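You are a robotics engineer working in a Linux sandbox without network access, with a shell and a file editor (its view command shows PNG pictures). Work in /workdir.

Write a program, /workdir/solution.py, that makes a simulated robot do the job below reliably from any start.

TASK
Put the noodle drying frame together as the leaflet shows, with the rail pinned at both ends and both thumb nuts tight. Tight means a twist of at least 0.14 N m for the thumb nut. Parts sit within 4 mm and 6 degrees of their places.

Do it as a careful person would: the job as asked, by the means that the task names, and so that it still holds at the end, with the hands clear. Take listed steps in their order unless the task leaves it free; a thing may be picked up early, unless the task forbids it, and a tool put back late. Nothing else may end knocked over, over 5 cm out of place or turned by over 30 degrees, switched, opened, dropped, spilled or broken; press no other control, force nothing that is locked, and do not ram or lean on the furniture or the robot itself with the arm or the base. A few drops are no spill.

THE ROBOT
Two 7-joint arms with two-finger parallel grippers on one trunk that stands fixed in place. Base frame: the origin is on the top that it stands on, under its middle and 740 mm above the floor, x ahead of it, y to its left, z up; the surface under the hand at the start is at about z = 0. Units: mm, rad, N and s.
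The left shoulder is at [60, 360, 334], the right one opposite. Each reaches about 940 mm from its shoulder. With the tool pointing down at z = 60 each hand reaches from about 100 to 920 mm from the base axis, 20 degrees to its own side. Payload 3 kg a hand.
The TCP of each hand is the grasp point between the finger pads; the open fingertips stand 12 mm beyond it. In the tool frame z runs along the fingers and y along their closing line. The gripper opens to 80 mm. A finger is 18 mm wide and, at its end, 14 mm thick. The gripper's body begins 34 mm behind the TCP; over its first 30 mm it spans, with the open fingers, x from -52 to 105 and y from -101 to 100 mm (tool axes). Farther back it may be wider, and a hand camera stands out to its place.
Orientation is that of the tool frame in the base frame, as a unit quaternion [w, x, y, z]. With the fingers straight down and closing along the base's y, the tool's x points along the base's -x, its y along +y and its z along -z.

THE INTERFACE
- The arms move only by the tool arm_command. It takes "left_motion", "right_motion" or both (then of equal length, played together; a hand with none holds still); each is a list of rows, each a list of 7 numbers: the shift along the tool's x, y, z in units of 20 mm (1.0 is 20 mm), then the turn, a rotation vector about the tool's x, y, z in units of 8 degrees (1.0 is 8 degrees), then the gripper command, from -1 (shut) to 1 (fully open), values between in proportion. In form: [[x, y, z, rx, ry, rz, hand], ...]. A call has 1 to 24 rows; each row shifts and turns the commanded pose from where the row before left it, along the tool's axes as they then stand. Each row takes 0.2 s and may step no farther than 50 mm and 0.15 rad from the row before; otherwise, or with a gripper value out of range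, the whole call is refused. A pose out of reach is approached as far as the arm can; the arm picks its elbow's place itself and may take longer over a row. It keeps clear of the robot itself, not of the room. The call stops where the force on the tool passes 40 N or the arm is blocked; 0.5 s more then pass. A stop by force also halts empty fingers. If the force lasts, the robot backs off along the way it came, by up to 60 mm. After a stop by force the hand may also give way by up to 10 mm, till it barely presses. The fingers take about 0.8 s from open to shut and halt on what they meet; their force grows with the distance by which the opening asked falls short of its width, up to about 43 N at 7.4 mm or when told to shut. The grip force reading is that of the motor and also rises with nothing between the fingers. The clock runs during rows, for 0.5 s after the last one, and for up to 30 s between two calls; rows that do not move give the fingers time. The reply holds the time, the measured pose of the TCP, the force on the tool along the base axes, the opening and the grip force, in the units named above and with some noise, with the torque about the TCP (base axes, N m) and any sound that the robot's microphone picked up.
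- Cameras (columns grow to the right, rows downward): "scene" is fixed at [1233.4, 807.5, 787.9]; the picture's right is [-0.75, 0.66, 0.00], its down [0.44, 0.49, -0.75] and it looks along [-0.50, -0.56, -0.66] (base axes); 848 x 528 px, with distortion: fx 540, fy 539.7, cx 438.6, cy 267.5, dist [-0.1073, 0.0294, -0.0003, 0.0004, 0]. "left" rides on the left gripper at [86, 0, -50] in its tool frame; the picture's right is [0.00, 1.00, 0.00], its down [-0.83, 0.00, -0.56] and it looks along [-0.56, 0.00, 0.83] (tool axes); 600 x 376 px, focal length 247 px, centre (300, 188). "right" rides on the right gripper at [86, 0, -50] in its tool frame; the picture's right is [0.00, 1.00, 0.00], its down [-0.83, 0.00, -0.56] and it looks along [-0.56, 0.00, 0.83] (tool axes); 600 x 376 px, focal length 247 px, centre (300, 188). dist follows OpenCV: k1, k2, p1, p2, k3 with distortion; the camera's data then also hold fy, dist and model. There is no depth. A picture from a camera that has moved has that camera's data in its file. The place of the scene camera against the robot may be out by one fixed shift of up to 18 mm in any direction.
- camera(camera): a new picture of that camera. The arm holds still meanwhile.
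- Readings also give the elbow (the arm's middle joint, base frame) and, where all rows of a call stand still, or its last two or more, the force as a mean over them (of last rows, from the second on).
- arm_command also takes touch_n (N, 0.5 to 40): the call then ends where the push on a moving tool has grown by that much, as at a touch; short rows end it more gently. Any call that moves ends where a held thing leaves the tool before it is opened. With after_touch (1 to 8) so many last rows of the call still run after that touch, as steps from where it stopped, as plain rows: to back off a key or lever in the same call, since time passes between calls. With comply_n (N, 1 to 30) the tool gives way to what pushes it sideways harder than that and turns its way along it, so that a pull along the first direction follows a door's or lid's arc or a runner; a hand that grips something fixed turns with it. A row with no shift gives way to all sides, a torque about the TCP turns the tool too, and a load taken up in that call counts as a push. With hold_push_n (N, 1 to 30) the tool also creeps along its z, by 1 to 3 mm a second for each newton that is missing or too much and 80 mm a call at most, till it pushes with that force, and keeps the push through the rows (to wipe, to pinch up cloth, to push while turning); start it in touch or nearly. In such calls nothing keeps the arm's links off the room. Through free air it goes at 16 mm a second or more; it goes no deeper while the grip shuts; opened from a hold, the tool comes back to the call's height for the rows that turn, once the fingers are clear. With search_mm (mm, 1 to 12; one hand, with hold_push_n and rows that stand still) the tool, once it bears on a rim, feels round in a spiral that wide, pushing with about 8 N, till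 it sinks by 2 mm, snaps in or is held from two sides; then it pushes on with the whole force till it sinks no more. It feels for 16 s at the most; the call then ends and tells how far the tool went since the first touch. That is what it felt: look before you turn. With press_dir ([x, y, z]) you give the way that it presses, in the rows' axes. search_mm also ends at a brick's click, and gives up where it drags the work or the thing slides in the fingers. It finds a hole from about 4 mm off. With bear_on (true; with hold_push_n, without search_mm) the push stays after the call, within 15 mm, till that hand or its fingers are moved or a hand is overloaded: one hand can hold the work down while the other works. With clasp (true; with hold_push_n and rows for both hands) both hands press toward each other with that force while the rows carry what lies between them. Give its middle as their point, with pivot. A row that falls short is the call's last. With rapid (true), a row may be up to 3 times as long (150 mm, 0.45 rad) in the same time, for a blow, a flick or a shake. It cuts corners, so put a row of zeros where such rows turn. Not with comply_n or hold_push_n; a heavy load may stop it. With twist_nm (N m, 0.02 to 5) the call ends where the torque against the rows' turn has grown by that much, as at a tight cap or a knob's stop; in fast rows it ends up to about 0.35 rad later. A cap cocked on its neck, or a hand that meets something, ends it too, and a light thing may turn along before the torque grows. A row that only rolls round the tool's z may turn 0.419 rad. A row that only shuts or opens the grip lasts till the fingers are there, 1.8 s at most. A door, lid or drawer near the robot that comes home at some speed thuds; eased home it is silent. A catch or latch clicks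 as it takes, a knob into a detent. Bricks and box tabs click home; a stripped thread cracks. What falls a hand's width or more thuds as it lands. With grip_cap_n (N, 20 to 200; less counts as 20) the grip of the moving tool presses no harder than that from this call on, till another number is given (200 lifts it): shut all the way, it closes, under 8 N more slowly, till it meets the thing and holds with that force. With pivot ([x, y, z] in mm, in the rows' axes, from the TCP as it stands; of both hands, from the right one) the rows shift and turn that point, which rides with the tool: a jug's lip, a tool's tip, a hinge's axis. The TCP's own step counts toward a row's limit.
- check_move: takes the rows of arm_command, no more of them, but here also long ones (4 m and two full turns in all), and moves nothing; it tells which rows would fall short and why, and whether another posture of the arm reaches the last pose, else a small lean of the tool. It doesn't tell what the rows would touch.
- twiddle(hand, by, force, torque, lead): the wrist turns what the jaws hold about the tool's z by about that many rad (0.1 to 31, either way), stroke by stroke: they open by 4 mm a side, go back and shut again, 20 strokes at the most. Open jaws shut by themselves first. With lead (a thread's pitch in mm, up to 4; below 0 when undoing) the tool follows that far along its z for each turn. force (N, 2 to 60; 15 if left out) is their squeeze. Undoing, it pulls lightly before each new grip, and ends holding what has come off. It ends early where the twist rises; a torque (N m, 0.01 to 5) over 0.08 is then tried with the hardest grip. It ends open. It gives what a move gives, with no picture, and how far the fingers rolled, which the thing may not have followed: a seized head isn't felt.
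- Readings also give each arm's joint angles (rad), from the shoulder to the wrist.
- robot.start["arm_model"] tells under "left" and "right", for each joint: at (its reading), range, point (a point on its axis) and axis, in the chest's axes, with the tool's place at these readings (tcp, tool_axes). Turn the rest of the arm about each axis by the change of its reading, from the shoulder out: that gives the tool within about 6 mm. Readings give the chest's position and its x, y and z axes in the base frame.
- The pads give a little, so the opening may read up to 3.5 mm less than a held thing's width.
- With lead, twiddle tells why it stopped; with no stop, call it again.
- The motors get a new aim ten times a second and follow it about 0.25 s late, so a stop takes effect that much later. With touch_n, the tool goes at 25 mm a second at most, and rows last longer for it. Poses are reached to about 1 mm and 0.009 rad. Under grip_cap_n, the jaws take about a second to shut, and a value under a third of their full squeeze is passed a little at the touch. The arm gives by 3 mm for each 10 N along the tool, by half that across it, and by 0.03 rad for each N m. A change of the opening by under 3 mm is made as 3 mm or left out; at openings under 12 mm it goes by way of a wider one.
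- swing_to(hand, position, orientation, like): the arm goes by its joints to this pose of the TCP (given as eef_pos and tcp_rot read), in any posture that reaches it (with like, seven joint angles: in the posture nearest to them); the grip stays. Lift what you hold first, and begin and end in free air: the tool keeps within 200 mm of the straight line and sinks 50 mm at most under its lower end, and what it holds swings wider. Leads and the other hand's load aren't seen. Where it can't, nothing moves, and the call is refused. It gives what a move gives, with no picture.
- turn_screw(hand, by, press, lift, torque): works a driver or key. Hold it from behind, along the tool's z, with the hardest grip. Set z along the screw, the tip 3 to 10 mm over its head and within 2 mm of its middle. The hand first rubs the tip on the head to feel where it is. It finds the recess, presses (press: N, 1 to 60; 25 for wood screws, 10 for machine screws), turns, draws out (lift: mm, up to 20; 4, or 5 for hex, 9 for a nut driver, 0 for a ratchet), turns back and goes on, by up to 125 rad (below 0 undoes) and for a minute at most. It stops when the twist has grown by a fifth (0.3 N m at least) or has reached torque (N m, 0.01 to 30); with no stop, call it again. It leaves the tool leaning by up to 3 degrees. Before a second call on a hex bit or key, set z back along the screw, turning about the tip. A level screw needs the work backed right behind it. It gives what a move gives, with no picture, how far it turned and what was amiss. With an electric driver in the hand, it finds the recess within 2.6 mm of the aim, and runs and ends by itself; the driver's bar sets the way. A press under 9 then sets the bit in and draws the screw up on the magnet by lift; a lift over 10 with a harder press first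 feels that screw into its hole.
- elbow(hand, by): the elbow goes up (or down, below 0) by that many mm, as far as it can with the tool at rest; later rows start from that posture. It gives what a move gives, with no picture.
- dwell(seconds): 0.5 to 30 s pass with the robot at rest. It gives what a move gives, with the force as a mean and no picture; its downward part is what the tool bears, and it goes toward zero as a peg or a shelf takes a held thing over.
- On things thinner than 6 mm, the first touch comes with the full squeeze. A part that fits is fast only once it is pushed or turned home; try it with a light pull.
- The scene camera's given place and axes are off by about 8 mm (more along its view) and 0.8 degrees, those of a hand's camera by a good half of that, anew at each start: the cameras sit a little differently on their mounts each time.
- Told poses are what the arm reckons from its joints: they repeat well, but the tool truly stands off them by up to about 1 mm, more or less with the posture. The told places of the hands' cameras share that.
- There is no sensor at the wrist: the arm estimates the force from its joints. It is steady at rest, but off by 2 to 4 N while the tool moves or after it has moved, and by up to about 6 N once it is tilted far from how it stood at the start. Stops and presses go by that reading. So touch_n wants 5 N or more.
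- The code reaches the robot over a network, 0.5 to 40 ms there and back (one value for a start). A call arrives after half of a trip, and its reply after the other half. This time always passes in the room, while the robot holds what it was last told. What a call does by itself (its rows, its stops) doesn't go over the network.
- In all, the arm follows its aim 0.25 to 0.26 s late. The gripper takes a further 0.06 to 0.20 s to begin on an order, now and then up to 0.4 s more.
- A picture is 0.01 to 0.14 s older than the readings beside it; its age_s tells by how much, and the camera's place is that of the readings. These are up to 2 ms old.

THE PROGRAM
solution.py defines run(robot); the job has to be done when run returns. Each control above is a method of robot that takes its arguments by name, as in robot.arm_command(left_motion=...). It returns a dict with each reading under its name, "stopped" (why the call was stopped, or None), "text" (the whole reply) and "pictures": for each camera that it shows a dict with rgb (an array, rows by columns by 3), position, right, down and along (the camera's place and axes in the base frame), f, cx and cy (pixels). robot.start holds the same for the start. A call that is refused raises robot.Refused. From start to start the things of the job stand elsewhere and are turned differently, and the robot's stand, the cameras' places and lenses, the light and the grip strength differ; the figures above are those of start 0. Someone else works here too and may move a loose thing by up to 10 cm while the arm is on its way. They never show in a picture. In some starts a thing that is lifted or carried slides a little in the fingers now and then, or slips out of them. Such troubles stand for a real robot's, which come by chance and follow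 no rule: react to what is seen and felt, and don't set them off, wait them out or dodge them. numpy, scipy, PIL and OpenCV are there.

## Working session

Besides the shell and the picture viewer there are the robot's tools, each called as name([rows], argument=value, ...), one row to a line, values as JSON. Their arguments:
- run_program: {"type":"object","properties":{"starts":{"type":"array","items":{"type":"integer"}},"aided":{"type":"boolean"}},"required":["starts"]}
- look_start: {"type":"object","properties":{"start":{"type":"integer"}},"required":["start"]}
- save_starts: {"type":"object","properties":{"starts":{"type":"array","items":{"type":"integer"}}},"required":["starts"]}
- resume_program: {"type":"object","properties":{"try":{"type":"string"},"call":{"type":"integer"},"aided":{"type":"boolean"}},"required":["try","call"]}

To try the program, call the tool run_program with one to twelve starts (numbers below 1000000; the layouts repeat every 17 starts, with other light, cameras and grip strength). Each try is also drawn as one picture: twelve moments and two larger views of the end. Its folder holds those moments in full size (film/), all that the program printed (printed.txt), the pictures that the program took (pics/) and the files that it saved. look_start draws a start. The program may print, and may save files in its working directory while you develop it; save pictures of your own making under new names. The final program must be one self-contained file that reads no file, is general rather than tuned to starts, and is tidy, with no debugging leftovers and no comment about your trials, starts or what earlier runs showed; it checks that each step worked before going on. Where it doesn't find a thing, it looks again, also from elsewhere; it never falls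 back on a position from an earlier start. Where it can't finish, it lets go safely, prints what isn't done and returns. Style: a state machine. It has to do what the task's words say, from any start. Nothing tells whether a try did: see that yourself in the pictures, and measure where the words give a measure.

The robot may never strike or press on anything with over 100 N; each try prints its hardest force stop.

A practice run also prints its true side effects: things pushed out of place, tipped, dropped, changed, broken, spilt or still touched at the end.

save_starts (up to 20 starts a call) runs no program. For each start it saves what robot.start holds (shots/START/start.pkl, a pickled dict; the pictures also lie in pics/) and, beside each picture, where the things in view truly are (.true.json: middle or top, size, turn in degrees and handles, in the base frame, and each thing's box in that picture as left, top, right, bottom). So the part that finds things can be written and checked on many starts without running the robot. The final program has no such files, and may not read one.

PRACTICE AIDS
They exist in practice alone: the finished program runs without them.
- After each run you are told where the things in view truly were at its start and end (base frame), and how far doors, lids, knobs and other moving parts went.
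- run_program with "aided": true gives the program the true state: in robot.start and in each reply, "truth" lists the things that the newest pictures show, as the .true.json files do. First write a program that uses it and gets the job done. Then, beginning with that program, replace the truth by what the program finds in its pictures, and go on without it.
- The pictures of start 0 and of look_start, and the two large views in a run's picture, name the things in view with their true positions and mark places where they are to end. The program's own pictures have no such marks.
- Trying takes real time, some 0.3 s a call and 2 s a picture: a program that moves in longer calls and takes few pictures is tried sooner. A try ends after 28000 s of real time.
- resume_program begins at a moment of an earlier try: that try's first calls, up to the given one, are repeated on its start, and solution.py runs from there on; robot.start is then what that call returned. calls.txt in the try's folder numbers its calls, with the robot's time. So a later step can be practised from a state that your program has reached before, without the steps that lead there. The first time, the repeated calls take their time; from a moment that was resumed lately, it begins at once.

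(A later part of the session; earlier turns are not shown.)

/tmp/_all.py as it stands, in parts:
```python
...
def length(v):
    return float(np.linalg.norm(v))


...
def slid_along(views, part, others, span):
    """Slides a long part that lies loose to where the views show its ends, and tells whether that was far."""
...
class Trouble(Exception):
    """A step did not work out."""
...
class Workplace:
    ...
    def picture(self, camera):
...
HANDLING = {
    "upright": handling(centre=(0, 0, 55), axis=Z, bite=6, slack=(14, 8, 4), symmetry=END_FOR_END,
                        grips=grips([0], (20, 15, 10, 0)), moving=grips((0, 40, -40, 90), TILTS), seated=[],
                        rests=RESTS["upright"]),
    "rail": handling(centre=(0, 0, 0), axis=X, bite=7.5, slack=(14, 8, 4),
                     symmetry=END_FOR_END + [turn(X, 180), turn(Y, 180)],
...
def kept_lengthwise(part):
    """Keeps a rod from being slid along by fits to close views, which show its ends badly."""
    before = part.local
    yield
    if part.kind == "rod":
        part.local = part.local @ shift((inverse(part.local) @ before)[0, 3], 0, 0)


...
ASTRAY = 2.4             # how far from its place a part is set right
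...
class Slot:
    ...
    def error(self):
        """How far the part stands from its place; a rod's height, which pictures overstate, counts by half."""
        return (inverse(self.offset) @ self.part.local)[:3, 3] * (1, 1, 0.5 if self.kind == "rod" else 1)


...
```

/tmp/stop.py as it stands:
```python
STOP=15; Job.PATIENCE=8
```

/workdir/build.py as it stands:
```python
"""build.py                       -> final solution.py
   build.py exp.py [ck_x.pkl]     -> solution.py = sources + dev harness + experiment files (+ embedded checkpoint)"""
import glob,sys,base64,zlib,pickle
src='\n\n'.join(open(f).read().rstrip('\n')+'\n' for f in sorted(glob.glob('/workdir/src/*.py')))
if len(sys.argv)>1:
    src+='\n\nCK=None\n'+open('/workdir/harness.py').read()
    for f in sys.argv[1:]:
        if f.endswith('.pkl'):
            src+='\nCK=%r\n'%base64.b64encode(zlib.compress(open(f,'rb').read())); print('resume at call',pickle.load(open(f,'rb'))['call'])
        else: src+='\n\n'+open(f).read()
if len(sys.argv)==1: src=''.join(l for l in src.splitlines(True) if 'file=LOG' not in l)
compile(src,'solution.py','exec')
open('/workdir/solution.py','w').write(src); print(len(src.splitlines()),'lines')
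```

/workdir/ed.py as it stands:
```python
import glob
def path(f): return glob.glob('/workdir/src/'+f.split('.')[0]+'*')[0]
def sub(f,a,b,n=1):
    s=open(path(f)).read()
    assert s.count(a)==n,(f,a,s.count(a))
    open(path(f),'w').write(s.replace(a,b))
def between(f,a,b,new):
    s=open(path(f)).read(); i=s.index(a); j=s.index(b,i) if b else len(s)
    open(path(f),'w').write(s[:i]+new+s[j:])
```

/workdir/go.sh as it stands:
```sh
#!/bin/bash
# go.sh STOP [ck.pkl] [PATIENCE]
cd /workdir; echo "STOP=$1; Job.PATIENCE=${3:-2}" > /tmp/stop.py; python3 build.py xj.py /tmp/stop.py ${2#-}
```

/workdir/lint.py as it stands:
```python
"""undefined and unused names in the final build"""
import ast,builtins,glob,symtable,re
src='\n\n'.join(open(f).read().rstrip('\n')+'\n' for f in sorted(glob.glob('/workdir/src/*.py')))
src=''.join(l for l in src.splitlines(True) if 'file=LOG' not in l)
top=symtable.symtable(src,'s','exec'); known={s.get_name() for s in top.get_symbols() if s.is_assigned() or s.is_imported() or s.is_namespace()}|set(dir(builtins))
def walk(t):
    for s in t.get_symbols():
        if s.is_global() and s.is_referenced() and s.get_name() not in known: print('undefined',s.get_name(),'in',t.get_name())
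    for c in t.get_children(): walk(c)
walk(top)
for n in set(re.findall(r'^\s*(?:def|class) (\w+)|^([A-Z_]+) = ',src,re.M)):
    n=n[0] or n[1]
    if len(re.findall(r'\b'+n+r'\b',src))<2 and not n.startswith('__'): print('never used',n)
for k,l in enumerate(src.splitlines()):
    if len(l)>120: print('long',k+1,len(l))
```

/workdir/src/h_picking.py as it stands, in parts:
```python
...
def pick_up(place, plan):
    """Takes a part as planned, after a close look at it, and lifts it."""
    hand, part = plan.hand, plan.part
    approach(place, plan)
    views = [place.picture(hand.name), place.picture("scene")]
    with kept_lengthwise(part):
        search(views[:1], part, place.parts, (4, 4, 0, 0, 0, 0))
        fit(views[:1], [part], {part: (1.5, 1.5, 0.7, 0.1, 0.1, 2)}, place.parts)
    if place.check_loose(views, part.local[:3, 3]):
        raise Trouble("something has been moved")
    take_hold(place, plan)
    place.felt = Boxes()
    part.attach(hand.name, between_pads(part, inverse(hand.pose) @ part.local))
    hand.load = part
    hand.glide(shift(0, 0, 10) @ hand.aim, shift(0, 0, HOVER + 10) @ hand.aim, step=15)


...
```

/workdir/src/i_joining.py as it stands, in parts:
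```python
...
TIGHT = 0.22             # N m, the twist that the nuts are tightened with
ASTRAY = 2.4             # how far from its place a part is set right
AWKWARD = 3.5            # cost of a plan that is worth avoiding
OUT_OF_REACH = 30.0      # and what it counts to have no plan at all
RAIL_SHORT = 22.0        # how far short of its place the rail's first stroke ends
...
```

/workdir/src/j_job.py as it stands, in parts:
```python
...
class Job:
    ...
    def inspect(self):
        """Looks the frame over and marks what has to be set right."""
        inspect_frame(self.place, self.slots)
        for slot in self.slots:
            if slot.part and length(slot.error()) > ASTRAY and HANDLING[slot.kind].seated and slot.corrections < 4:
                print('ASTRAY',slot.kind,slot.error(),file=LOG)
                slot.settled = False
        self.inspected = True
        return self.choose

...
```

```bash
cd /workdir && cat > e_.py <<'EOF'
from ed import *
sub('h_','''    views = [place.picture(hand.name), place.picture("scene")]
    with kept_lengthwise(part):
''','''    views = [place.picture(hand.name), place.picture("scene")]
    if slid_along(views, part, place.parts, 100):
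        raise Trouble(f"the {part.kind} does not lie where it was thought to")
    with kept_lengthwise(part):
''')
sub('i_','''ASTRAY = 2.4             # how far from its place a part is set right
''','''ASTRAY = 2.4             # how far from its place a part is set right
ROD_ASTRAY = 1.9         # the same for a rod, which is measured less well
''')
sub('j_','''            if slot.part and length(slot.error()) > ASTRAY and HANDLING[slot.kind].seated and slot.corrections < 4:
''','''            allowed = ROD_ASTRAY if slot.kind == "rod" and slot.corrections < 2 else ASTRAY
            if slot.part and length(slot.error()) > allowed and HANDLING[slot.kind].seated and slot.corrections < 4:
''')
EOF
python3 e_.py && grep -h JUDGE runs/043*/log.txt runs/041*/log.txt | cut -c1-220; grep -h ASTRAY runs/043*/log.txt | head -40; grep -h "inspect rod" runs/043_start11[4678]/log.txt | head -60
```

```text
JUDGE upright 1.6 0.7 | rail 1.5 | pin 1.6 1.0 | arm 1.7 0.5 | nut 1.5 0.5 | rod 1.1 2.0 0.5 0.5 0.4 1.3 t 1197.5 yaw [-1, 0] [0] [0, 0] [0, 0, 0, 0, 0, 0]
JUDGE upright 1.1 0.8 | rail 2.3 | pin 3.4 1.7 | arm 1.0 0.6 | nut 1.0 231.6 | rod 288.6 291.8 297.9 320.2 334.4 350.6 t 891.9 yaw [0, 0] [0] [0, 0] [-89, -89, -89, -89, -89, -89]
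JUDGE upright 1.1 1.4 | rail 1.1 | pin 2.4 1.2 | arm 1.3 0.9 | nut 0.9 1.3 | rod 1.3 1.3 1.1 0.9 1.8 1.8 t 1363.0 yaw [0, 0] [0] [0, 0] [0, 0, 0, 0, 0, 0]
JUDGE upright 1.2 1.0 | rail 2.1 | pin 2.1 2.2 | arm 1.1 0.9 | nut 1.1 0.9 | rod 1.1 0.8 1.0 1.4 1.6 0.9 t 1326.3 yaw [0, 0] [0] [0, 0] [0, 0, 0, 0, 0, 0]
JUDGE upright 1.3 1.3 | rail 0.5 | pin 1.2 0.7 | arm 1.2 1.2 | nut 1.2 1.2 | rod 1.1 1.0 0.8 0.3 1.0 0.4 t 1267.7 yaw [0, 0] [0] [0, 0] [0, 0, 1, 0, 0, 0]
JUDGE upright 0.6 0.6 | rail 0.5 | pin 1.1 1.7 | arm 0.4 0.4 | nut 0.4 0.4 | rod 1.5 0.7 1.7 0.4 0.8 0.7 t 1372.2 yaw [0, 0] [0] [0, 0] [0, 0, 0, 0, 0, 0]
JUDGE upright 1.5 1.8 | rail 1.5 | pin 0.9 2.3 | arm 0.4 0.4 | nut 1.4 1.8 | rod 0.8 0.6 1.7 0.7 0.6 0.7 t 1453.1 yaw [0, 0] [0] [0, 0] [0, 0, 0, 0, 0, 0]
JUDGE upright 1.2 1.5 | rail 2.3 | pin 1.3 2.0 | arm 1.4 1.4 | nut 1.1 1.4 | rod 1.1 0.7 0.3 0.8 2.1 0.9 t 1220.2 yaw [-1, -1] [0] [-1, -1] [-1, -1, 0, 0, 0, 0]
JUDGE upright 1.3 1.3 | rail 1.1 | pin 1.9 0.9 | arm 1.2 1.2 | nut 1.2 1.2 | rod 0.7 0.9 1.2 1.1 1.3 0.7 t 1173.0 yaw [0, 0] [-1] [-1, -1] [0, -1, 0, -1, 0, -1]
JUDGE upright 1.8 1.7 | rail 0.5 | pin 1245.5 1282.9 | arm 348.3 550.7 | nut 566.8 455.9 | rod 325.9 317.8 312.3 310.1 313.7 320.0 t 1745.5 yaw [0, 0] [0] [-6, -6] [85, 85, 85, 85, 85, 85]
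JUDGE upright 0.7 1.9 | rail 2.1 | pin 1.2 2.6 | arm 1.1 1.8 | nut 0.6 1.8 | rod 1.5 3.0 0.8 2.3 4.0 2.8 t 1282.3 yaw [0, 0] [1] [0, 0] [0, 1, 1, 0, 1, 0]
JUDGE upright 1.5 1.2 | rail 1.1 | pin 1.3 1.2 | arm 0.9 0.2 | nut 1.4 1.1 | rod 1.9 1.5 1.3 1.2 0.7 2.2 t 1252.7 yaw [1, 0] [0] [0, 0] [0, 0, 0, 0, 0, 0]
JUDGE upright 3.0 3.2 | rail 43.2 | pin 442.9 196.4 | arm 579.6 376.0 | nut 433.8 643.4 | rod 264.2 273.9 286.3 320.7 339.8 360.4 t 839.4 yaw [0, 0] [2] [5, 16] [-86, -86, -86, -86, -86, -86]
JUDGE upright 2.1 1.1 | rail 1.1 | pin 2.0 0.8 | arm 1.0 1.0 | nut 2.0 1.0 | rod 0.5 0.6 1.2 0.8 0.5 1.4 t 1280.0 yaw [0, -1] [0] [0, 0] [0, 0, 0, 0, 0, 0]
JUDGE upright 1.2 1.2 | rail 1.1 | pin 1.3 1.4 | arm 1.1 1.1 | nut 1.1 1.1 | rod 0.4 0.8 1.4 1.1 0.7 0.4 t 1521.0 yaw [0, 0] [0] [0, 0] [0, 0, 0, 0, 0, 0]
JUDGE upright 1.2 1.9 | rail 0.5 | pin 1.5 1.5 | arm 1.1 1.8 | nut 1.1 1.8 | rod 2.1 0.5 0.3 0.9 0.9 0.7 t 1277.5 yaw [-1, -1] [0] [0, 0] [0, -1, 0, 0, 0, -1]
JUDGE upright 1.0 1.0 | rail 0.5 | pin 0.9 0.9 | arm 0.9 2.1 | nut 0.9 0.9 | rod 0.9 1.4 1.6 0.9 1.7 1.4 t 1424.4 yaw [-1, 0] [0] [0, -1] [0, 0, 0, 0, 0, 0]
JUDGE upright 0.8 1.6 | rail 2.1 | pin 1.6 1.6 | arm 0.6 0.6 | nut 0.6 1.6 | rod 0.4 0.7 1.2 1.2 1.6 1.2 t 1186.4 yaw [-1, 0] [0] [0, 0] [0, 0, 0, 0, 0, 0]
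JUDGE upright 1.5 1.7 | rail 1.1 | pin 1.2 2.1 | arm 0.4 1.6 | nut 1.4 1.6 | rod 0.7 0.9 1.9 2.0 1.6 1.6 t 1534.7 yaw [0, 0] [0] [0, 0] [0, 0, 0, 0, 0, 0]
JUDGE upright 0.7 1.3 | rail 1.5 | pin 1.2 2.1 | arm 0.6 1.2 | nut 0.6 1.2 | rod 1.1 2.1 1.0 1.3 1.5 1.3 t 1489.8 yaw [0, -1] [0] [0, 0] [0, 0, 0, 0, 0, 0]
JUDGE upright 1.3 1.5 | rail 0.5 | pin 1.1 0.9 | arm 1.2 1.4 | nut 1.2 1.4 | rod 1.8 0.9 2.0 0.9 1.5 1.1 t 1320.3 yaw [0, 0] [0] [-1, -1] [-1, -1, -1, -1, -1, -1]
JUDGE upright 1.3 0.8 | rail 2.1 | pin 2.3 1.6 | arm 1.9 0.6 | nut 1.2 0.6 | rod 0.4 1.6 0.8 0.3 0.7 1.1 t 1229.4 yaw [-1, -1] [0] [0, 0] [0, 0, 0, 0, 0, 0]
JUDGE upright 1.9 1.0 | rail 1.1 | pin 1.9 0.7 | arm 1.9 0.2 | nut 1.9 0.9 | rod 1.2 0.9 0.7 0.7 0.8 0.8 t 1193.9 yaw [0, 0] [0] [0, 0] [0, 0, 0, 0, 0, 0]
JUDGE upright 1.1 1.4 | rail 2.1 | pin 266.1 2.1 | arm 0.9 1.3 | nut 0.9 1.3 | rod 0.3 2.1 1.1 1.1 1.6 1.8 t 1283.8 yaw [0, 0] [0] [0, 0] [0, 0, 0, 0, 0, 0]
ASTRAY rod [-2.28  0.52  0.54]
ASTRAY rod [ 2.35 -0.4   0.38]
ASTRAY rod [ 2.52 -0.28  0.53]
ASTRAY rod [ 2.79 -0.02  0.57]
ASTRAY rod [-3.63 -0.47  0.13]
ASTRAY rod [-3.64 -0.45  0.24]
ASTRAY rail [-3.27  0.13 -0.1 ]
ASTRAY rod [-2.48 -0.11  0.05]
ASTRAY rod [-2.58  0.73 -0.23]
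ASTRAY rod [7.99 0.9  0.31]
ASTRAY rail [ 2.76  0.33 -0.07]
ASTRAY rod [3.03 0.07 0.39]
ASTRAY rail [-2.49  0.32 -0.26]
  inspect rod [-0.62  0.68 -0.13  0.   -0.19 -0.19] 0.86 237 [0.95 0.98]
  inspect rod [-0.65 -0.07  0.98 -0.    0.07 -0.07] 0.96 285 [0.98 0.98]
  inspect rod [ 1.51  0.67  1.38  0.    0.18 -0.02] 0.96 284 [0.98 1.  ]
  inspect rod [ 0.44  0.19  0.45  0.    0.31 -0.14] 0.88 255 [0.97 1.  ]
  inspect rod [-2.28  0.52  1.08  0.    0.22 -0.08] 0.9 272 [0.97 1.  ]
  inspect rod [-1.03  0.32  0.92 -0.    0.12 -0.03] 0.97 280 [0.96 1.  ]
  inspect rod [-0.53  0.3   0.09 -0.   -0.11 -0.12] 0.87 237 [0.96 0.96]
  inspect rod [-0.85 -0.33  0.69  0.    0.01 -0.09] 0.91 264 [0.98 0.96]
  inspect rod [1.07 0.28 0.91 0.   0.21 0.01] 0.96 275 [0.98 0.99]
  inspect rod [ 0.44  0.4   0.97  0.    0.3  -0.02] 0.89 258 [0.96 0.98]
  inspect rod [ 0.73 -0.08  1.37  0.    0.03 -0.01] 0.93 307 [0.96 1.  ]
  inspect rod [-1.45 -0.5   0.95 -0.    0.1   0.01] 0.96 324 [0.93 1.  ]
  inspect rod [ 2.79 -0.02  1.14 -0.   -0.2  -0.08] 0.89 250 [0.97 1.  ]
  inspect rod [-0.49 -0.05  0.68  0.   -0.04  0.03] 0.9 254 [0.98 1.  ]
  inspect rod [-0.24 -0.15  0.95  0.   -0.03  0.02] 0.97 246 [0.97 1.  ]
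  inspect rod [-0.83  0.02  1.32  0.   -0.06  0.04] 0.95 245 [0.97 1.  ]
  inspect rod [ 2.52 -0.28  1.06  0.    0.13  0.03] 0.92 249 [0.97 1.  ]
  inspect rod [ 2.35 -0.4   0.76  0.    0.07  0.04] 0.92 252 [0.95 1.  ]
  inspect rod [-1.96  0.38  1.11  0.    0.04  0.03] 0.94 297 [0.97 1.  ]
  inspect rod [-1.85 -0.15  1.03  0.   -0.06  0.09] 0.96 294 [0.96 1.  ]
  inspect rod [-1.28 -0.05  0.94  0.   -0.18  0.05] 0.96 271 [0.95 1.  ]
  inspect rod [-1.3   0.42  1.04 -0.    0.01  0.04] 0.95 247 [0.94 0.98]
  inspect rod [-3.64 -0.45  0.49 -0.    0.08  0.02] 0.95 251 [0.92 0.99]
  inspect rod [-3.63 -0.47  0.26  0.   -0.05  0.06] 0.96 257 [0.91 0.98]
  inspect rod [-2.12  0.72  0.53  0.    0.13  0.03] 0.96 274 [0.96 1.  ]
  inspect rod [-1.92  0.07  0.77  0.    0.09  0.03] 0.97 278 [0.96 1.  ]
  inspect rod [-1.45  0.12  0.61  0.   -0.03 -0.  ] 0.99 277 [0.95 1.  ]
  inspect rod [-1.64  0.53  0.86  0.   -0.08 -0.05] 0.96 268 [0.94 0.98]
  inspect rod [-0.88 -0.56  0.43 -0.   -0.04 -0.03] 0.96 253 [0.94 0.99]
  inspect rod [ 0.09 -0.75  0.45 -0.   -0.08 -0.06] 0.92 213 [0.91 0.96]
  inspect rod [-0.05  0.62  0.62  0.    0.05  0.05] 0.86 208 [1. 1.]
  inspect rod [-2.58  0.73 -0.47 -0.    0.06  0.09] 0.88 222 [1. 1.]
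  inspect rod [-2.48 -0.11  0.11 -0.    0.05  0.01] 0.92 231 [0.99 1.  ]
  inspect rod [-0.03 -0.03  0.4  -0.    0.24 -0.24] 0.96 267 [1. 1.]
  inspect rod [ 0.62 -0.71  0.   -0.   -0.   -0.05] 0.97 309 [1. 1.]
  inspect rod [-0.9  -1.01  0.1  -0.   -0.02 -0.05] 0.95 309 [1. 1.]
  inspect rod [0.22 0.76 0.65 0.   0.14 0.06] 0.86 211 [1. 1.]
  inspect rod [ 1.17  0.42 -0.18  0.    0.14 -0.02] 0.82 205 [0.99 1.  ]
  inspect rod [0.86 0.11 0.16 0.   0.12 0.01] 0.9 216 [0.99 1.  ]
  inspect rod [ 0.49  0.22  0.58  0.    0.17 -0.27] 0.95 241 [1. 1.]
  inspect rod [ 0.96 -0.44  0.51  0.   -0.05 -0.12] 0.96 292 [1. 1.]
  inspect rod [-0.12 -0.64  0.62  0.   -0.03 -0.12] 0.95 296 [1. 1.]
  inspect rod [ 0.12  0.46  0.89  0.    0.   -0.22] 0.95 297 [0.98 1.  ]
  inspect rod [-0.41  0.1   0.65  0.    0.08 -0.04] 0.91 278 [0.97 1.  ]
  inspect rod [ 0.78  0.37  0.83  0.    0.07 -0.09] 0.94 271 [0.96 1.  ]
  inspect rod [-0.1   0.46  0.89 -0.    0.1   0.09] 0.96 250 [0.97 1.  ]
  inspect rod [-1.49 -0.23  0.95 -0.    0.11 -0.02] 0.93 260 [0.94 1.  ]
  inspect rod [-1.23 -0.27  0.78 -0.    0.08  0.01] 0.88 247 [0.94 1.  ]
```

```bash
cd /workdir && ./go.sh 15 - 8 && python3 lint.py 2>&1 | tail -5; rm -rf /tmp/src_044; cp -r src /tmp/src_044
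```

```text
2895 lines
```

run_program(starts=[126,127,128,129,130,131,132,133,134,135,136,137], aided=true)

```text
start 126: the program ran to its end; ended at 1297 s after 669 calls; force stops 0; side effects: none; picture: runs/044_start126/film.png
truly, at the start (base frame, mm): frame plank middle [642.0, 236.0, 14.0], turned 95.0 degrees; frame upright middle [706.0, 456.0, 8.0], turned 8.0 degrees; notched arm middle [563.0, 627.0, 11.0], turned -87.0 degrees; locking pin middle [834.0, 284.0, 26.0], turned 88.0 degrees; frame upright middle [663.0, 536.0, 8.0], turned -1.0 degrees; notched arm middle [743.0, 758.0, 11.0], turned -51.0 degrees; locking pin middle [850.0, 431.0, 24.0], turned -169.0 degrees; frame rail middle [743.0, 231.0, 10.0], turned 89.0 degrees; drying rod middle [660.0, -216.0, 16.0], turned 164.0 degrees; drying rod middle [671.0, -178.0, 16.0], turned 164.0 degrees; drying rod middle [684.0, -136.0, 16.0], turned 164.0 degrees; drying rod middle [696.0, -95.0, 16.0], turned 164.0 degrees; drying rod middle [708.0, -55.0, 16.0], turned 164.0 degrees; drying rod middle [720.0, -15.0, 16.0], turned 164.0 degrees; thumb nut middle [790.0, 115.0, 8.0], turned 39.0 degrees; thumb nut middle [833.0, 179.0, 8.0], turned -165.0 degrees
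truly, at the end (base frame, mm): frame plank middle [643.0, 236.0, 14.0], turned 95.0 degrees; frame upright middle [652.0, 121.0, 118.0], turned -86.0 degrees; notched arm middle [634.0, 351.0, 209.0], turned -85.0 degrees; locking pin middle [653.0, 102.0, 101.0], turned -101.0 degrees; frame upright middle [634.0, 351.0, 118.0], turned -86.0 degrees; notched arm middle [652.0, 122.0, 209.0], turned -86.0 degrees; locking pin middle [632.0, 369.0, 101.0], turned 160.0 degrees; frame rail middle [643.0, 235.0, 97.0], turned -85.0 degrees; drying rod middle [552.0, 230.0, 217.0], turned 95.0 degrees; drying rod middle [582.0, 232.0, 217.0], turned -85.0 degrees; drying rod middle [612.0, 233.0, 217.0], turned -85.0 degrees; drying rod middle [675.0, 239.0, 217.0], turned -85.0 degrees; drying rod middle [705.0, 240.0, 217.0], turned -85.0 degrees; drying rod middle [735.0, 244.0, 217.0], turned 95.0 degrees; thumb nut middle [652.0, 121.0, 228.0], turned 46.0 degrees; thumb nut middle [634.0, 351.0, 228.0], turned -166.0 degrees
Trouble: something has been moved.
The frame is together.

start 127: the program ran to its end; ended at 1201 s after 632 calls; force stops 0; side effects: none; picture: runs/044_start127/film.png
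truly, at the start (base frame, mm): frame plank middle [623.0, 222.0, 14.0], turned 98.0 degrees; frame upright middle [690.0, 470.0, 8.0], turned 3.0 degrees; notched arm middle [649.0, 626.0, 11.0], turned 88.0 degrees; locking pin middle [832.0, 237.0, 24.0], turned 133.0 degrees; frame upright middle [711.0, 539.0, 8.0], turned 3.0 degrees; notched arm middle [619.0, 743.0, 11.0], turned -86.0 degrees; locking pin middle [858.0, 438.0, 24.0], turned 147.0 degrees; frame rail middle [745.0, 251.0, 10.0], turned 92.0 degrees; drying rod middle [714.0, -210.0, 16.0], turned -167.0 degrees; drying rod middle [705.0, -171.0, 16.0], turned -167.0 degrees; drying rod middle [696.0, -128.0, 16.0], turned -167.0 degrees; drying rod middle [686.0, -87.0, 16.0], turned -167.0 degrees; drying rod middle [677.0, -46.0, 16.0], turned -167.0 degrees; drying rod middle [668.0, -5.0, 16.0], turned -167.0 degrees; thumb nut middle [820.0, 77.0, 8.0], turned -46.0 degrees; thumb nut middle [860.0, 169.0, 8.0], turned -103.0 degrees
truly, at the end (base frame, mm): frame plank middle [624.0, 222.0, 14.0], turned 98.0 degrees; frame upright middle [640.0, 108.0, 118.0], turned -82.0 degrees; notched arm middle [640.0, 108.0, 209.0], turned 98.0 degrees; locking pin middle [643.0, 88.0, 101.0], turned -56.0 degrees; frame upright middle [608.0, 336.0, 118.0], turned -83.0 degrees; notched arm middle [608.0, 337.0, 209.0], turned -82.0 degrees; locking pin middle [606.0, 353.0, 101.0], turned 109.0 degrees; frame rail middle [624.0, 220.0, 97.0], turned 98.0 degrees; drying rod middle [563.0, 212.0, 217.0], turned 98.0 degrees; drying rod middle [533.0, 210.0, 217.0], turned -82.0 degrees; drying rod middle [656.0, 227.0, 217.0], turned -82.0 degrees; drying rod middle [686.0, 232.0,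 217.0], turned -82.0 degrees; drying rod middle [715.0, 235.0, 217.0], turned -82.0 degrees; drying rod middle [593.0, 217.0, 217.0], turned -82.0 degrees; thumb nut middle [608.0, 336.0, 228.0], turned 22.0 degrees; thumb nut middle [640.0, 108.0, 228.0], turned 141.0 degrees
The frame is together.

start 128: the program ran to its end; ended at 989 s after 598 calls; force stops 0; side effects: none; picture: runs/044_start128/film.png
truly, at the start (base frame, mm): frame plank middle [660.0, 153.0, 14.0], turned -88.0 degrees; frame upright middle [730.0, 363.0, 8.0], turned 9.0 degrees; notched arm middle [638.0, 688.0, 11.0], turned -97.0 degrees; locking pin middle [829.0, 216.0, 26.0], turned 88.0 degrees; frame upright middle [722.0, 441.0, 8.0], turned 6.0 degrees; notched arm middle [722.0, 567.0, 11.0], turned -82.0 degrees; locking pin middle [793.0, 221.0, 24.0], turned -88.0 degrees; frame rail middle [750.0, 150.0, 10.0], turned 90.0 degrees; drying rod middle [711.0, -301.0, 16.0], turned -172.0 degrees; drying rod middle [705.0, -262.0, 16.0], turned -172.0 degrees; drying rod middle [698.0, -218.0, 16.0], turned -172.0 degrees; drying rod middle [692.0, -176.0, 16.0], turned -172.0 degrees; drying rod middle [686.0, -135.0, 16.0], turned -172.0 degrees; drying rod middle [680.0, -93.0, 16.0], turned -172.0 degrees; thumb nut middle [838.0, 78.0, 8.0], turned 150.0 degrees; thumb nut middle [791.0, 160.0, 8.0], turned 80.0 degrees
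truly, at the end (base frame, mm): frame plank middle [661.0, 152.0, 14.0], turned -88.0 degrees; frame upright middle [658.0, 267.0, 118.0], turned -88.0 degrees; notched arm middle [666.0, 38.0, 209.0], turned -89.0 degrees; locking pin middle [657.0, 286.0, 101.0], turned 165.0 degrees; frame upright middle [665.0, 37.0, 118.0], turned -88.0 degrees; notched arm middle [658.0, 267.0, 209.0], turned -88.0 degrees; frame rail middle [662.0, 153.0, 97.0], turned 92.0 degrees; drying rod middle [711.0, -301.0, 16.0], turned -172.0 degrees; drying rod middle [705.0, -262.0, 16.0], turned -172.0 degrees; drying rod middle [698.0, -218.0, 16.0], turned -172.0 degrees; drying rod middle [692.0, -176.0, 16.0], turned -172.0 degrees; drying rod middle [686.0, -135.0, 16.0], turned -172.0 degrees; drying rod middle [680.0, -93.0, 16.0], turned -172.0 degrees; thumb nut middle [658.0, 267.0, 228.0], turned -80.0 degrees; thumb nut middle [813.0, 167.0, 12.0], turned 33.0 degrees
Trouble: the nut has slipped out of the fingers.
Trouble: the arm has slipped out of the fingers.
Trouble: no nut can be taken to its place.
Trouble: no nut can be taken to its place.
Trouble: no nut can be taken to its place.
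Trouble: no nut can be taken to its place.
Trouble: no nut can be taken to its place.
Trouble: no nut can be taken to its place.
Trouble: no nut can be taken to its place.
Trouble: no nut can be taken to its place.
Trouble: no nut can be taken to its place.
Not done: nut, rod, rod, rod, rod, rod, rod

start 129: the program ran to its end; ended at 1330 s after 715 calls; force stops 0; side effects: none; picture: runs/044_start129/film.png
truly, at the start (base frame, mm): frame plank middle [640.0, 273.0, 14.0], turned 93.0 degrees; frame upright middle [658.0, 476.0, 8.0], turned -2.0 degrees; notched arm middle [725.0, 629.0, 11.0], turned 98.0 degrees; locking pin middle [834.0, 208.0, 24.0], turned 168.0 degrees; frame upright middle [698.0, 556.0, 8.0], turned 6.0 degrees; notched arm middle [680.0, 787.0, 11.0], turned -85.0 degrees; locking pin middle [871.0, 313.0, 24.0], turned -140.0 degrees; frame rail middle [741.0, 250.0, 10.0], turned 87.0 degrees; drying rod middle [668.0, -209.0, 16.0], turned -163.0 degrees; drying rod middle [657.0, -171.0, 16.0], turned -163.0 degrees; drying rod middle [643.0, -129.0, 16.0], turned -163.0 degrees; drying rod middle [631.0, -89.0, 16.0], turned -163.0 degrees; drying rod middle [618.0, -49.0, 16.0], turned -163.0 degrees; drying rod middle [606.0, -9.0, 16.0], turned -163.0 degrees; thumb nut middle [834.0, 107.0, 8.0], turned 89.0 degrees; thumb nut middle [808.0, 156.0, 8.0], turned -57.0 degrees
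truly, at the end (base frame, mm): frame plank middle [642.0, 273.0, 14.0], turned 93.0 degrees; frame upright middle [636.0, 388.0, 118.0], turned -87.0 degrees; notched arm middle [636.0, 388.0, 209.0], turned 93.0 degrees; locking pin middle [649.0, 137.0, 101.0], turned -39.0 degrees; frame upright middle [648.0, 158.0, 118.0], turned -87.0 degrees; notched arm middle [647.0, 157.0, 209.0], turned -87.0 degrees; locking pin middle [635.0, 405.0, 101.0], turned -158.0 degrees; frame rail middle [642.0, 270.0, 97.0], turned 93.0 degrees; drying rod middle [550.0, 268.0, 217.0], turned -87.0 degrees; drying rod middle [580.0, 270.0, 217.0], turned -87.0 degrees; drying rod middle [734.0, 277.0, 217.0], turned -87.0 degrees; drying rod middle [674.0, 274.0, 217.0], turned 93.0 degrees; drying rod middle [704.0, 274.0, 217.0], turned -87.0 degrees; drying rod middle [610.0, 271.0, 217.0], turned -87.0 degrees; thumb nut middle [648.0, 158.0, 228.0], turned 54.0 degrees; thumb nut middle [636.0, 388.0, 228.0], turned -34.0 degrees
Trouble: the nut has slipped out of the fingers.
The frame is together.

start 130: the program ran to its end; ended at 1327 s after 697 calls; force stops 0; side effects: none; picture: runs/044_start130/film.png
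truly, at the start (base frame, mm): frame plank middle [647.0, 83.0, 14.0], turned -86.0 degrees; frame upright middle [642.0, 308.0, 8.0], turned 0.0 degrees; notched arm middle [753.0, 458.0, 11.0], turned -89.0 degrees; locking pin middle [849.0, 233.0, 26.0], turned 106.0 degrees; frame upright middle [757.0, 394.0, 8.0], turned 3.0 degrees; notched arm middle [669.0, 616.0, 11.0], turned 43.0 degrees; locking pin middle [787.0, 290.0, 24.0], turned -64.0 degrees; frame rail middle [750.0, 100.0, 10.0], turned 90.0 degrees; drying rod middle [718.0, -365.0, 16.0], turned -168.0 degrees; drying rod middle [709.0, -326.0, 16.0], turned -168.0 degrees; drying rod middle [700.0, -283.0, 16.0], turned -168.0 degrees; drying rod middle [691.0, -242.0, 16.0], turned -168.0 degrees; drying rod middle [682.0, -201.0, 16.0], turned -168.0 degrees; drying rod middle [673.0, -160.0, 16.0], turned -168.0 degrees; thumb nut middle [840.0, -12.0, 8.0], turned 130.0 degrees; thumb nut middle [792.0, 96.0, 8.0], turned 104.0 degrees
truly, at the end (base frame, mm): frame plank middle [648.0, 84.0, 14.0], turned -85.0 degrees; frame upright middle [639.0, 198.0, 118.0], turned -86.0 degrees; notched arm middle [657.0, -31.0, 209.0], turned -86.0 degrees; locking pin middle [659.0, -52.0, 101.0], turned 54.0 degrees; frame upright middle [657.0, -31.0, 118.0], turned 94.0 degrees; notched arm middle [639.0, 198.0, 209.0], turned 94.0 degrees; locking pin middle [638.0, 215.0, 101.0], turned -75.0 degrees; frame rail middle [648.0, 81.0, 97.0], turned 95.0 degrees; drying rod middle [616.0, 81.0, 217.0], turned -86.0 degrees; drying rod middle [680.0, 85.0, 217.0], turned -85.0 degrees; drying rod middle [587.0, 76.0, 217.0], turned -85.0 degrees; drying rod middle [557.0, 75.0, 217.0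], turned -85.0 degrees; drying rod middle [710.0, 88.0, 217.0], turned -86.0 degrees; drying rod middle [740.0, 89.0, 217.0], turned -85.0 degrees; thumb nut middle [639.0, 198.0, 228.0], turned -107.0 degrees; thumb nut middle [657.0, -31.0, 228.0], turned 123.0 degrees
The frame is together.

start 131: the program ran to its end; ended at 1172 s after 605 calls; force stops 0; side effects: none; picture: runs/044_start131/film.png
truly, at the start (base frame, mm): frame plank middle [573.0, 166.0, 14.0], turned -102.0 degrees; frame upright middle [693.0, 375.0, 8.0], turned 9.0 degrees; notched arm middle [702.0, 519.0, 11.0], turned 88.0 degrees; locking pin middle [777.0, 228.0, 24.0], turned -174.0 degrees; frame upright middle [690.0, 448.0, 8.0], turned 3.0 degrees; notched arm middle [701.0, 713.0, 11.0], turned 139.0 degrees; locking pin middle [856.0, 272.0, 26.0], turned -103.0 degrees; frame rail middle [712.0, 152.0, 10.0], turned 98.0 degrees; drying rod middle [711.0, -284.0, 16.0], turned -161.0 degrees; drying rod middle [698.0, -247.0, 16.0], turned -161.0 degrees; drying rod middle [683.0, -205.0, 16.0], turned -161.0 degrees; drying rod middle [670.0, -165.0, 16.0], turned -161.0 degrees; drying rod middle [656.0, -125.0, 16.0], turned -161.0 degrees; drying rod middle [643.0, -86.0, 16.0], turned -161.0 degrees; thumb nut middle [825.0, 0.0, 8.0], turned -94.0 degrees; thumb nut middle [778.0, 141.0, 8.0], turned -17.0 degrees
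truly, at the end (base frame, mm): frame plank middle [574.0, 166.0, 14.0], turned -102.0 degrees; frame upright middle [598.0, 278.0, 118.0], turned -102.0 degrees; notched arm middle [597.0, 278.0, 209.0], turned 78.0 degrees; frame upright middle [551.0, 53.0, 118.0], turned -103.0 degrees; notched arm middle [550.0, 53.0, 209.0], turned 78.0 degrees; locking pin middle [546.0, 34.0, 101.0], turned 52.0 degrees; frame rail middle [574.0, 165.0, 97.0], turned 78.0 degrees; drying rod middle [542.0, 172.0, 217.0], turned -102.0 degrees; drying rod middle [605.0, 159.0, 217.0], turned -102.0 degrees; drying rod middle [513.0, 178.0, 217.0], turned -102.0 degrees; drying rod middle [484.0, 185.0, 217.0], turned -102.0 degrees; drying rod middle [634.0, 153.0, 217.0], turned -102.0 degrees; drying rod middle [664.0, 146.0, 217.0], turned -102.0 degrees; thumb nut middle [551.0, 53.0, 228.0], turned 149.0 degrees; thumb nut middle [598.0, 278.0, 228.0], turned 1.0 degrees
Trouble: something has been moved.
The frame is together.

start 132: the program ran to its end; ended at 1202 s after 645 calls; force stops 0; side effects: none; picture: runs/044_start132/film.png
truly, at the start (base frame, mm): frame plank middle [636.0, 103.0, 14.0], turned 81.0 degrees; frame upright middle [772.0, 321.0, 8.0], turned 11.0 degrees; notched arm middle [612.0, 532.0, 11.0], turned -92.0 degrees; locking pin middle [757.0, 119.0, 24.0], turned -170.0 degrees; frame upright middle [716.0, 415.0, 8.0], turned -5.0 degrees; notched arm middle [735.0, 643.0, 11.0], turned -64.0 degrees; locking pin middle [752.0, 237.0, 24.0], turned -6.0 degrees; frame rail middle [800.0, 100.0, 10.0], turned 90.0 degrees; drying rod middle [681.0, -325.0, 16.0], turned 172.0 degrees; drying rod middle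 [687.0, -286.0, 16.0], turned 172.0 degrees; drying rod middle [693.0, -242.0, 16.0], turned 172.0 degrees; drying rod middle [699.0, -201.0, 16.0], turned 172.0 degrees; drying rod middle [705.0, -159.0, 16.0], turned 172.0 degrees; drying rod middle [711.0, -118.0, 16.0], turned 172.0 degrees; thumb nut middle [854.0, -29.0, 8.0], turned -12.0 degrees; thumb nut middle [893.0, 72.0, 8.0], turned 74.0 degrees
truly, at the end (base frame, mm): frame plank middle [637.0, 103.0, 14.0], turned 81.0 degrees; frame upright middle [656.0, 216.0, 118.0], turned -99.0 degrees; notched arm middle [618.0, -11.0, 209.0], turned -99.0 degrees; locking pin middle [614.0, -29.0, 101.0], turned 18.0 degrees; frame upright middle [618.0, -11.0, 118.0], turned -100.0 degrees; notched arm middle [656.0, 217.0, 209.0], turned -99.0 degrees; frame rail middle [637.0, 103.0, 97.0], turned 80.0 degrees; drying rod middle [698.0, 94.0, 217.0], turned -99.0 degrees; drying rod middle [669.0, 98.0, 217.0], turned -99.0 degrees; drying rod middle [606.0, 109.0, 217.0], turned -99.0 degrees; drying rod middle [577.0, 112.0, 217.0], turned -99.0 degrees; drying rod middle [728.0, 86.0, 217.0], turned -99.0 degrees; drying rod middle [547.0, 117.0, 217.0], turned -100.0 degrees; thumb nut middle [618.0, -11.0, 228.0], turned -97.0 degrees; thumb nut middle [656.0, 216.0, 228.0], turned -161.0 degrees
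The frame is together.

start 133: the program ran to its end; ended at 1288 s after 697 calls; force stops 0; side effects: none; picture: runs/044_start133/film.png
truly, at the start (base frame, mm): frame plank middle [582.0, 142.0, 14.0], turned 92.0 degrees; frame upright middle [734.0, 365.0, 8.0], turned -7.0 degrees; notched arm middle [568.0, 539.0, 11.0], turned 92.0 degrees; locking pin middle [885.0, 132.0, 24.0], turned -113.0 degrees; frame upright middle [658.0, 458.0, 8.0], turned 0.0 degrees; notched arm middle [617.0, 662.0, 11.0], turned 99.0 degrees; locking pin middle [751.0, 210.0, 24.0], turned -61.0 degrees; frame rail middle [687.0, 142.0, 10.0], turned 90.0 degrees; drying rod middle [706.0, -294.0, 16.0], turned -175.0 degrees; drying rod middle [702.0, -255.0, 16.0], turned -175.0 degrees; drying rod middle [698.0, -211.0, 16.0], turned -175.0 degrees; drying rod middle [694.0, -169.0, 16.0], turned -175.0 degrees; drying rod middle [690.0, -127.0, 16.0], turned -175.0 degrees; drying rod middle [686.0, -85.0, 16.0], turned -175.0 degrees; thumb nut middle [776.0, 14.0, 8.0], turned 101.0 degrees; thumb nut middle [849.0, 68.0, 8.0], turned -87.0 degrees
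truly, at the end (base frame, mm): frame plank middle [583.0, 143.0, 14.0], turned 92.0 degrees; frame upright middle [588.0, 28.0, 118.0], turned -88.0 degrees; notched arm middle [579.0, 258.0, 209.0], turned 93.0 degrees; locking pin middle [588.0, 8.0, 101.0], turned 13.0 degrees; frame upright middle [579.0, 258.0, 118.0], turned -88.0 degrees; notched arm middle [588.0, 28.0, 209.0], turned 92.0 degrees; locking pin middle [579.0, 275.0, 101.0], turned -54.0 degrees; frame rail middle [584.0, 142.0, 97.0], turned 92.0 degrees; drying rod middle [615.0, 144.0, 217.0], turned -88.0 degrees; drying rod middle [646.0, 144.0, 217.0], turned 92.0 degrees; drying rod middle [676.0, 145.0, 217.0], turned -88.0 degrees; drying rod middle [552.0, 140.0, 217.0], turned -88.0 degrees; drying rod middle [522.0, 140.0, 217.0], turned -88.0 degrees; drying rod middle [492.0, 141.0, 217.0], turned 92.0 degrees; thumb nut middle [579.0, 258.0, 228.0], turned -146.0 degrees; thumb nut middle [588.0, 28.0, 228.0], turned -6.0 degrees
Trouble: something has been moved.
Trouble: no clear way for the left arm.
The frame is together.

start 134: the program ran to its end; ended at 1235 s after 640 calls; force stops 0; side effects: none; picture: runs/044_start134/film.png
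truly, at the start (base frame, mm): frame plank middle [567.0, 77.0, 14.0], turned 83.0 degrees; frame upright middle [690.0, 277.0, 8.0], turned 5.0 degrees; notched arm middle [714.0, 439.0, 11.0], turned 88.0 degrees; locking pin middle [801.0, 123.0, 26.0], turned 63.0 degrees; frame upright middle [742.0, 365.0, 8.0], turned 5.0 degrees; notched arm middle [754.0, 504.0, 11.0], turned 99.0 degrees; locking pin middle [832.0, 279.0, 24.0], turned -2.0 degrees; frame rail middle [724.0, 66.0, 10.0], turned 90.0 degrees; drying rod middle [694.0, -350.0, 16.0], turned 177.0 degrees; drying rod middle [696.0, -310.0, 16.0], turned 177.0 degrees; drying rod middle [698.0, -266.0, 16.0], turned 177.0 degrees; drying rod middle [701.0, -224.0, 16.0], turned 177.0 degrees; drying rod middle [703.0, -182.0, 16.0], turned 177.0 degrees; drying rod middle [706.0, -140.0, 16.0], turned 177.0 degrees; thumb nut middle [827.0, -57.0, 8.0], turned -59.0 degrees; thumb nut middle [773.0, -54.0, 8.0], turned -119.0 degrees
truly, at the end (base frame, mm): frame plank middle [568.0, 77.0, 14.0], turned 83.0 degrees; frame upright middle [553.0, -37.0, 118.0], turned -98.0 degrees; notched arm middle [583.0, 191.0, 209.0], turned 82.0 degrees; locking pin middle [585.0, 210.0, 101.0], turned 41.0 degrees; frame upright middle [583.0, 191.0, 118.0], turned -97.0 degrees; notched arm middle [553.0, -37.0, 209.0], turned 82.0 degrees; locking pin middle [550.0, -55.0, 101.0], turned 156.0 degrees; frame rail middle [568.0, 78.0, 97.0], turned 82.0 degrees; drying rod middle [658.0, 65.0, 217.0], turned -97.0 degrees; drying rod middle [630.0, 68.0, 217.0], turned -97.0 degrees; drying rod middle [600.0, 72.0, 217.0], turned -98.0 degrees; drying rod middle [536.0, 79.0, 217.0], turned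 -97.0 degrees; drying rod middle [477.0, 87.0, 217.0], turned -97.0 degrees; drying rod middle [507.0, 83.0, 217.0], turned -97.0 degrees; thumb nut middle [583.0, 191.0, 228.0], turned -43.0 degrees; thumb nut middle [553.0, -37.0, 228.0], turned -83.0 degrees
Trouble: something has been moved.
The frame is together.

start 135: the program ran to its end; ended at 1501 s after 706 calls; force stops 0; side effects: none; picture: runs/044_start135/film.png
truly, at the start (base frame, mm): frame plank middle [597.0, 170.0, 14.0], turned 77.0 degrees; frame upright middle [739.0, 376.0, 8.0], turned 6.0 degrees; notched arm middle [730.0, 539.0, 11.0], turned 92.0 degrees; locking pin middle [787.0, 90.0, 24.0], turned -112.0 degrees; frame upright middle [675.0, 454.0, 8.0], turned 5.0 degrees; notched arm middle [742.0, 645.0, 11.0], turned 120.0 degrees; locking pin middle [803.0, 301.0, 24.0], turned 145.0 degrees; frame rail middle [750.0, 150.0, 10.0], turned 90.0 degrees; drying rod middle [649.0, -326.0, 16.0], turned 178.0 degrees; drying rod middle [650.0, -286.0, 16.0], turned 178.0 degrees; drying rod middle [652.0, -242.0, 16.0], turned 178.0 degrees; drying rod middle [653.0, -200.0, 16.0], turned 178.0 degrees; drying rod middle [655.0, -158.0, 16.0], turned 178.0 degrees; drying rod middle [656.0, -116.0, 16.0], turned 178.0 degrees; thumb nut middle [723.0, -43.0, 8.0], turned -82.0 degrees; thumb nut middle [836.0, 60.0, 8.0], turned 5.0 degrees
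truly, at the end (base frame, mm): frame plank middle [597.0, 170.0, 14.0], turned 77.0 degrees; frame upright middle [623.0, 282.0, 118.0], turned -103.0 degrees; notched arm middle [623.0, 282.0, 209.0], turned 77.0 degrees; locking pin middle [568.0, 40.0, 101.0], turned -99.0 degrees; frame upright middle [571.0, 58.0, 118.0], turned -103.0 degrees; notched arm middle [571.0, 58.0, 209.0], turned 77.0 degrees; locking pin middle [628.0, 301.0, 101.0], turned 112.0 degrees; frame rail middle [598.0, 170.0, 97.0], turned 77.0 degrees; drying rod middle [658.0, 156.0, 217.0], turned -103.0 degrees; drying rod middle [629.0, 164.0, 217.0], turned 77.0 degrees; drying rod middle [508.0, 191.0, 217.0], turned 77.0 degrees; drying rod middle [567.0, 178.0, 217.0], turned -103.0 degrees; drying rod middle [538.0, 185.0, 217.0], turned -103.0 degrees; drying rod middle [687.0, 149.0, 217.0], turned -103.0 degrees; thumb nut middle [571.0, 58.0, 228.0], turned -64.0 degrees; thumb nut middle [623.0, 282.0, 228.0], turned 22.0 degrees
Trouble: the nut does not get tight.
The frame is together.

start 136: the program ran to its end; ended at 1404 s after 747 calls; force stops 0; side effects: none; picture: runs/044_start136/film.png
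truly, at the start (base frame, mm): frame plank middle [641.0, 121.0, 14.0], turned 84.0 degrees; frame upright middle [718.0, 329.0, 8.0], turned 1.0 degrees; notched arm middle [669.0, 643.0, 11.0], turned 90.0 degrees; locking pin middle [787.0, 139.0, 9.0], turned -140.0 degrees; frame upright middle [710.0, 417.0, 8.0], turned 14.0 degrees; notched arm middle [657.0, 548.0, 11.0], turned 70.0 degrees; locking pin middle [833.0, 271.0, 24.0], turned -141.0 degrees; frame rail middle [750.0, 127.0, 10.0], turned 87.0 degrees; drying rod middle [611.0, -346.0, 16.0], turned 167.0 degrees; drying rod middle [620.0, -307.0, 16.0], turned 167.0 degrees; drying rod middle [631.0, -264.0, 16.0], turned 167.0 degrees; drying rod middle [640.0, -223.0, 16.0], turned 167.0 degrees; drying rod middle [650.0, -182.0, 16.0], turned 167.0 degrees; drying rod middle [659.0, -141.0, 16.0], turned 167.0 degrees; thumb nut middle [870.0, 23.0, 8.0], turned 16.0 degrees; thumb nut middle [838.0, 87.0, 8.0], turned 0.0 degrees
truly, at the end (base frame, mm): frame plank middle [642.0, 120.0, 14.0], turned 84.0 degrees; frame upright middle [631.0, 5.0, 118.0], turned -97.0 degrees; notched arm middle [631.0, 5.0, 209.0], turned 84.0 degrees; locking pin middle [655.0, 251.0, 101.0], turned 88.0 degrees; frame upright middle [654.0, 234.0, 118.0], turned -96.0 degrees; notched arm middle [654.0, 234.0, 209.0], turned 84.0 degrees; locking pin middle [629.0, -14.0, 101.0], turned 19.0 degrees; frame rail middle [642.0, 118.0, 97.0], turned 84.0 degrees; drying rod middle [734.0, 109.0, 217.0], turned -96.0 degrees; drying rod middle [674.0, 115.0, 217.0], turned -96.0 degrees; drying rod middle [581.0, 124.0, 217.0], turned -96.0 degrees; drying rod middle [611.0, 123.0, 217.0], turned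 -96.0 degrees; drying rod middle [704.0, 112.0, 217.0], turned 84.0 degrees; drying rod middle [551.0, 129.0, 217.0], turned -96.0 degrees; thumb nut middle [654.0, 234.0, 228.0], turned 160.0 degrees; thumb nut middle [631.0, 5.0, 228.0], turned 83.0 degrees
Trouble: the pin does not go in.
The frame is together.

start 137: the program ran to its end; ended at 1279 s after 666 calls; force stops 0; side effects: none; picture: runs/044_start137/film.png
truly, at the start (base frame, mm): frame plank middle [630.0, 128.0, 14.0], turned 84.0 degrees; frame upright middle [630.0, 364.0, 8.0], turned -6.0 degrees; notched arm middle [683.0, 531.0, 11.0], turned 98.0 degrees; locking pin middle [844.0, 123.0, 24.0], turned -23.0 degrees; frame upright middle [736.0, 450.0, 8.0], turned 1.0 degrees; notched arm middle [718.0, 643.0, 11.0], turned -103.0 degrees; locking pin middle [831.0, 294.0, 24.0], turned -75.0 degrees; frame rail middle [751.0, 101.0, 10.0], turned 87.0 degrees; drying rod middle [587.0, -319.0, 16.0], turned 179.0 degrees; drying rod middle [588.0, -279.0, 16.0], turned 179.0 degrees; drying rod middle [589.0, -235.0, 16.0], turned 179.0 degrees; drying rod middle [590.0, -193.0, 16.0], turned 179.0 degrees; drying rod middle [591.0, -151.0, 16.0], turned 179.0 degrees; drying rod middle [592.0, -109.0, 16.0], turned 179.0 degrees; thumb nut middle [836.0, -82.0, 8.0], turned 78.0 degrees; thumb nut middle [801.0, 71.0, 8.0], turned -14.0 degrees
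truly, at the end (base frame, mm): frame plank middle [631.0, 128.0, 14.0], turned 84.0 degrees; frame upright middle [643.0, 242.0, 118.0], turned -96.0 degrees; notched arm middle [620.0, 13.0, 209.0], turned 84.0 degrees; locking pin middle [619.0, -4.0, 101.0], turned -158.0 degrees; frame upright middle [620.0, 13.0, 118.0], turned -96.0 degrees; notched arm middle [643.0, 242.0, 209.0], turned -96.0 degrees; locking pin middle [645.0, 261.0, 101.0], turned -102.0 degrees; frame rail middle [632.0, 129.0, 97.0], turned 84.0 degrees; drying rod middle [540.0, 135.0, 217.0], turned -96.0 degrees; drying rod middle [600.0, 131.0, 217.0], turned -96.0 degrees; drying rod middle [571.0, 134.0, 217.0], turned -96.0 degrees; drying rod middle [694.0, 121.0, 217.0], turned -96.0 degrees; drying rod middle [664.0, 124.0, 217.0], turned -96.0 degrees; drying rod middle [724.0, 118.0, 217.0], turned -96.0 degrees; thumb nut middle [620.0, 13.0, 228.0], turned 12.0 degrees; thumb nut middle [643.0, 242.0, 228.0], turned 50.0 degrees
The frame is together.
```

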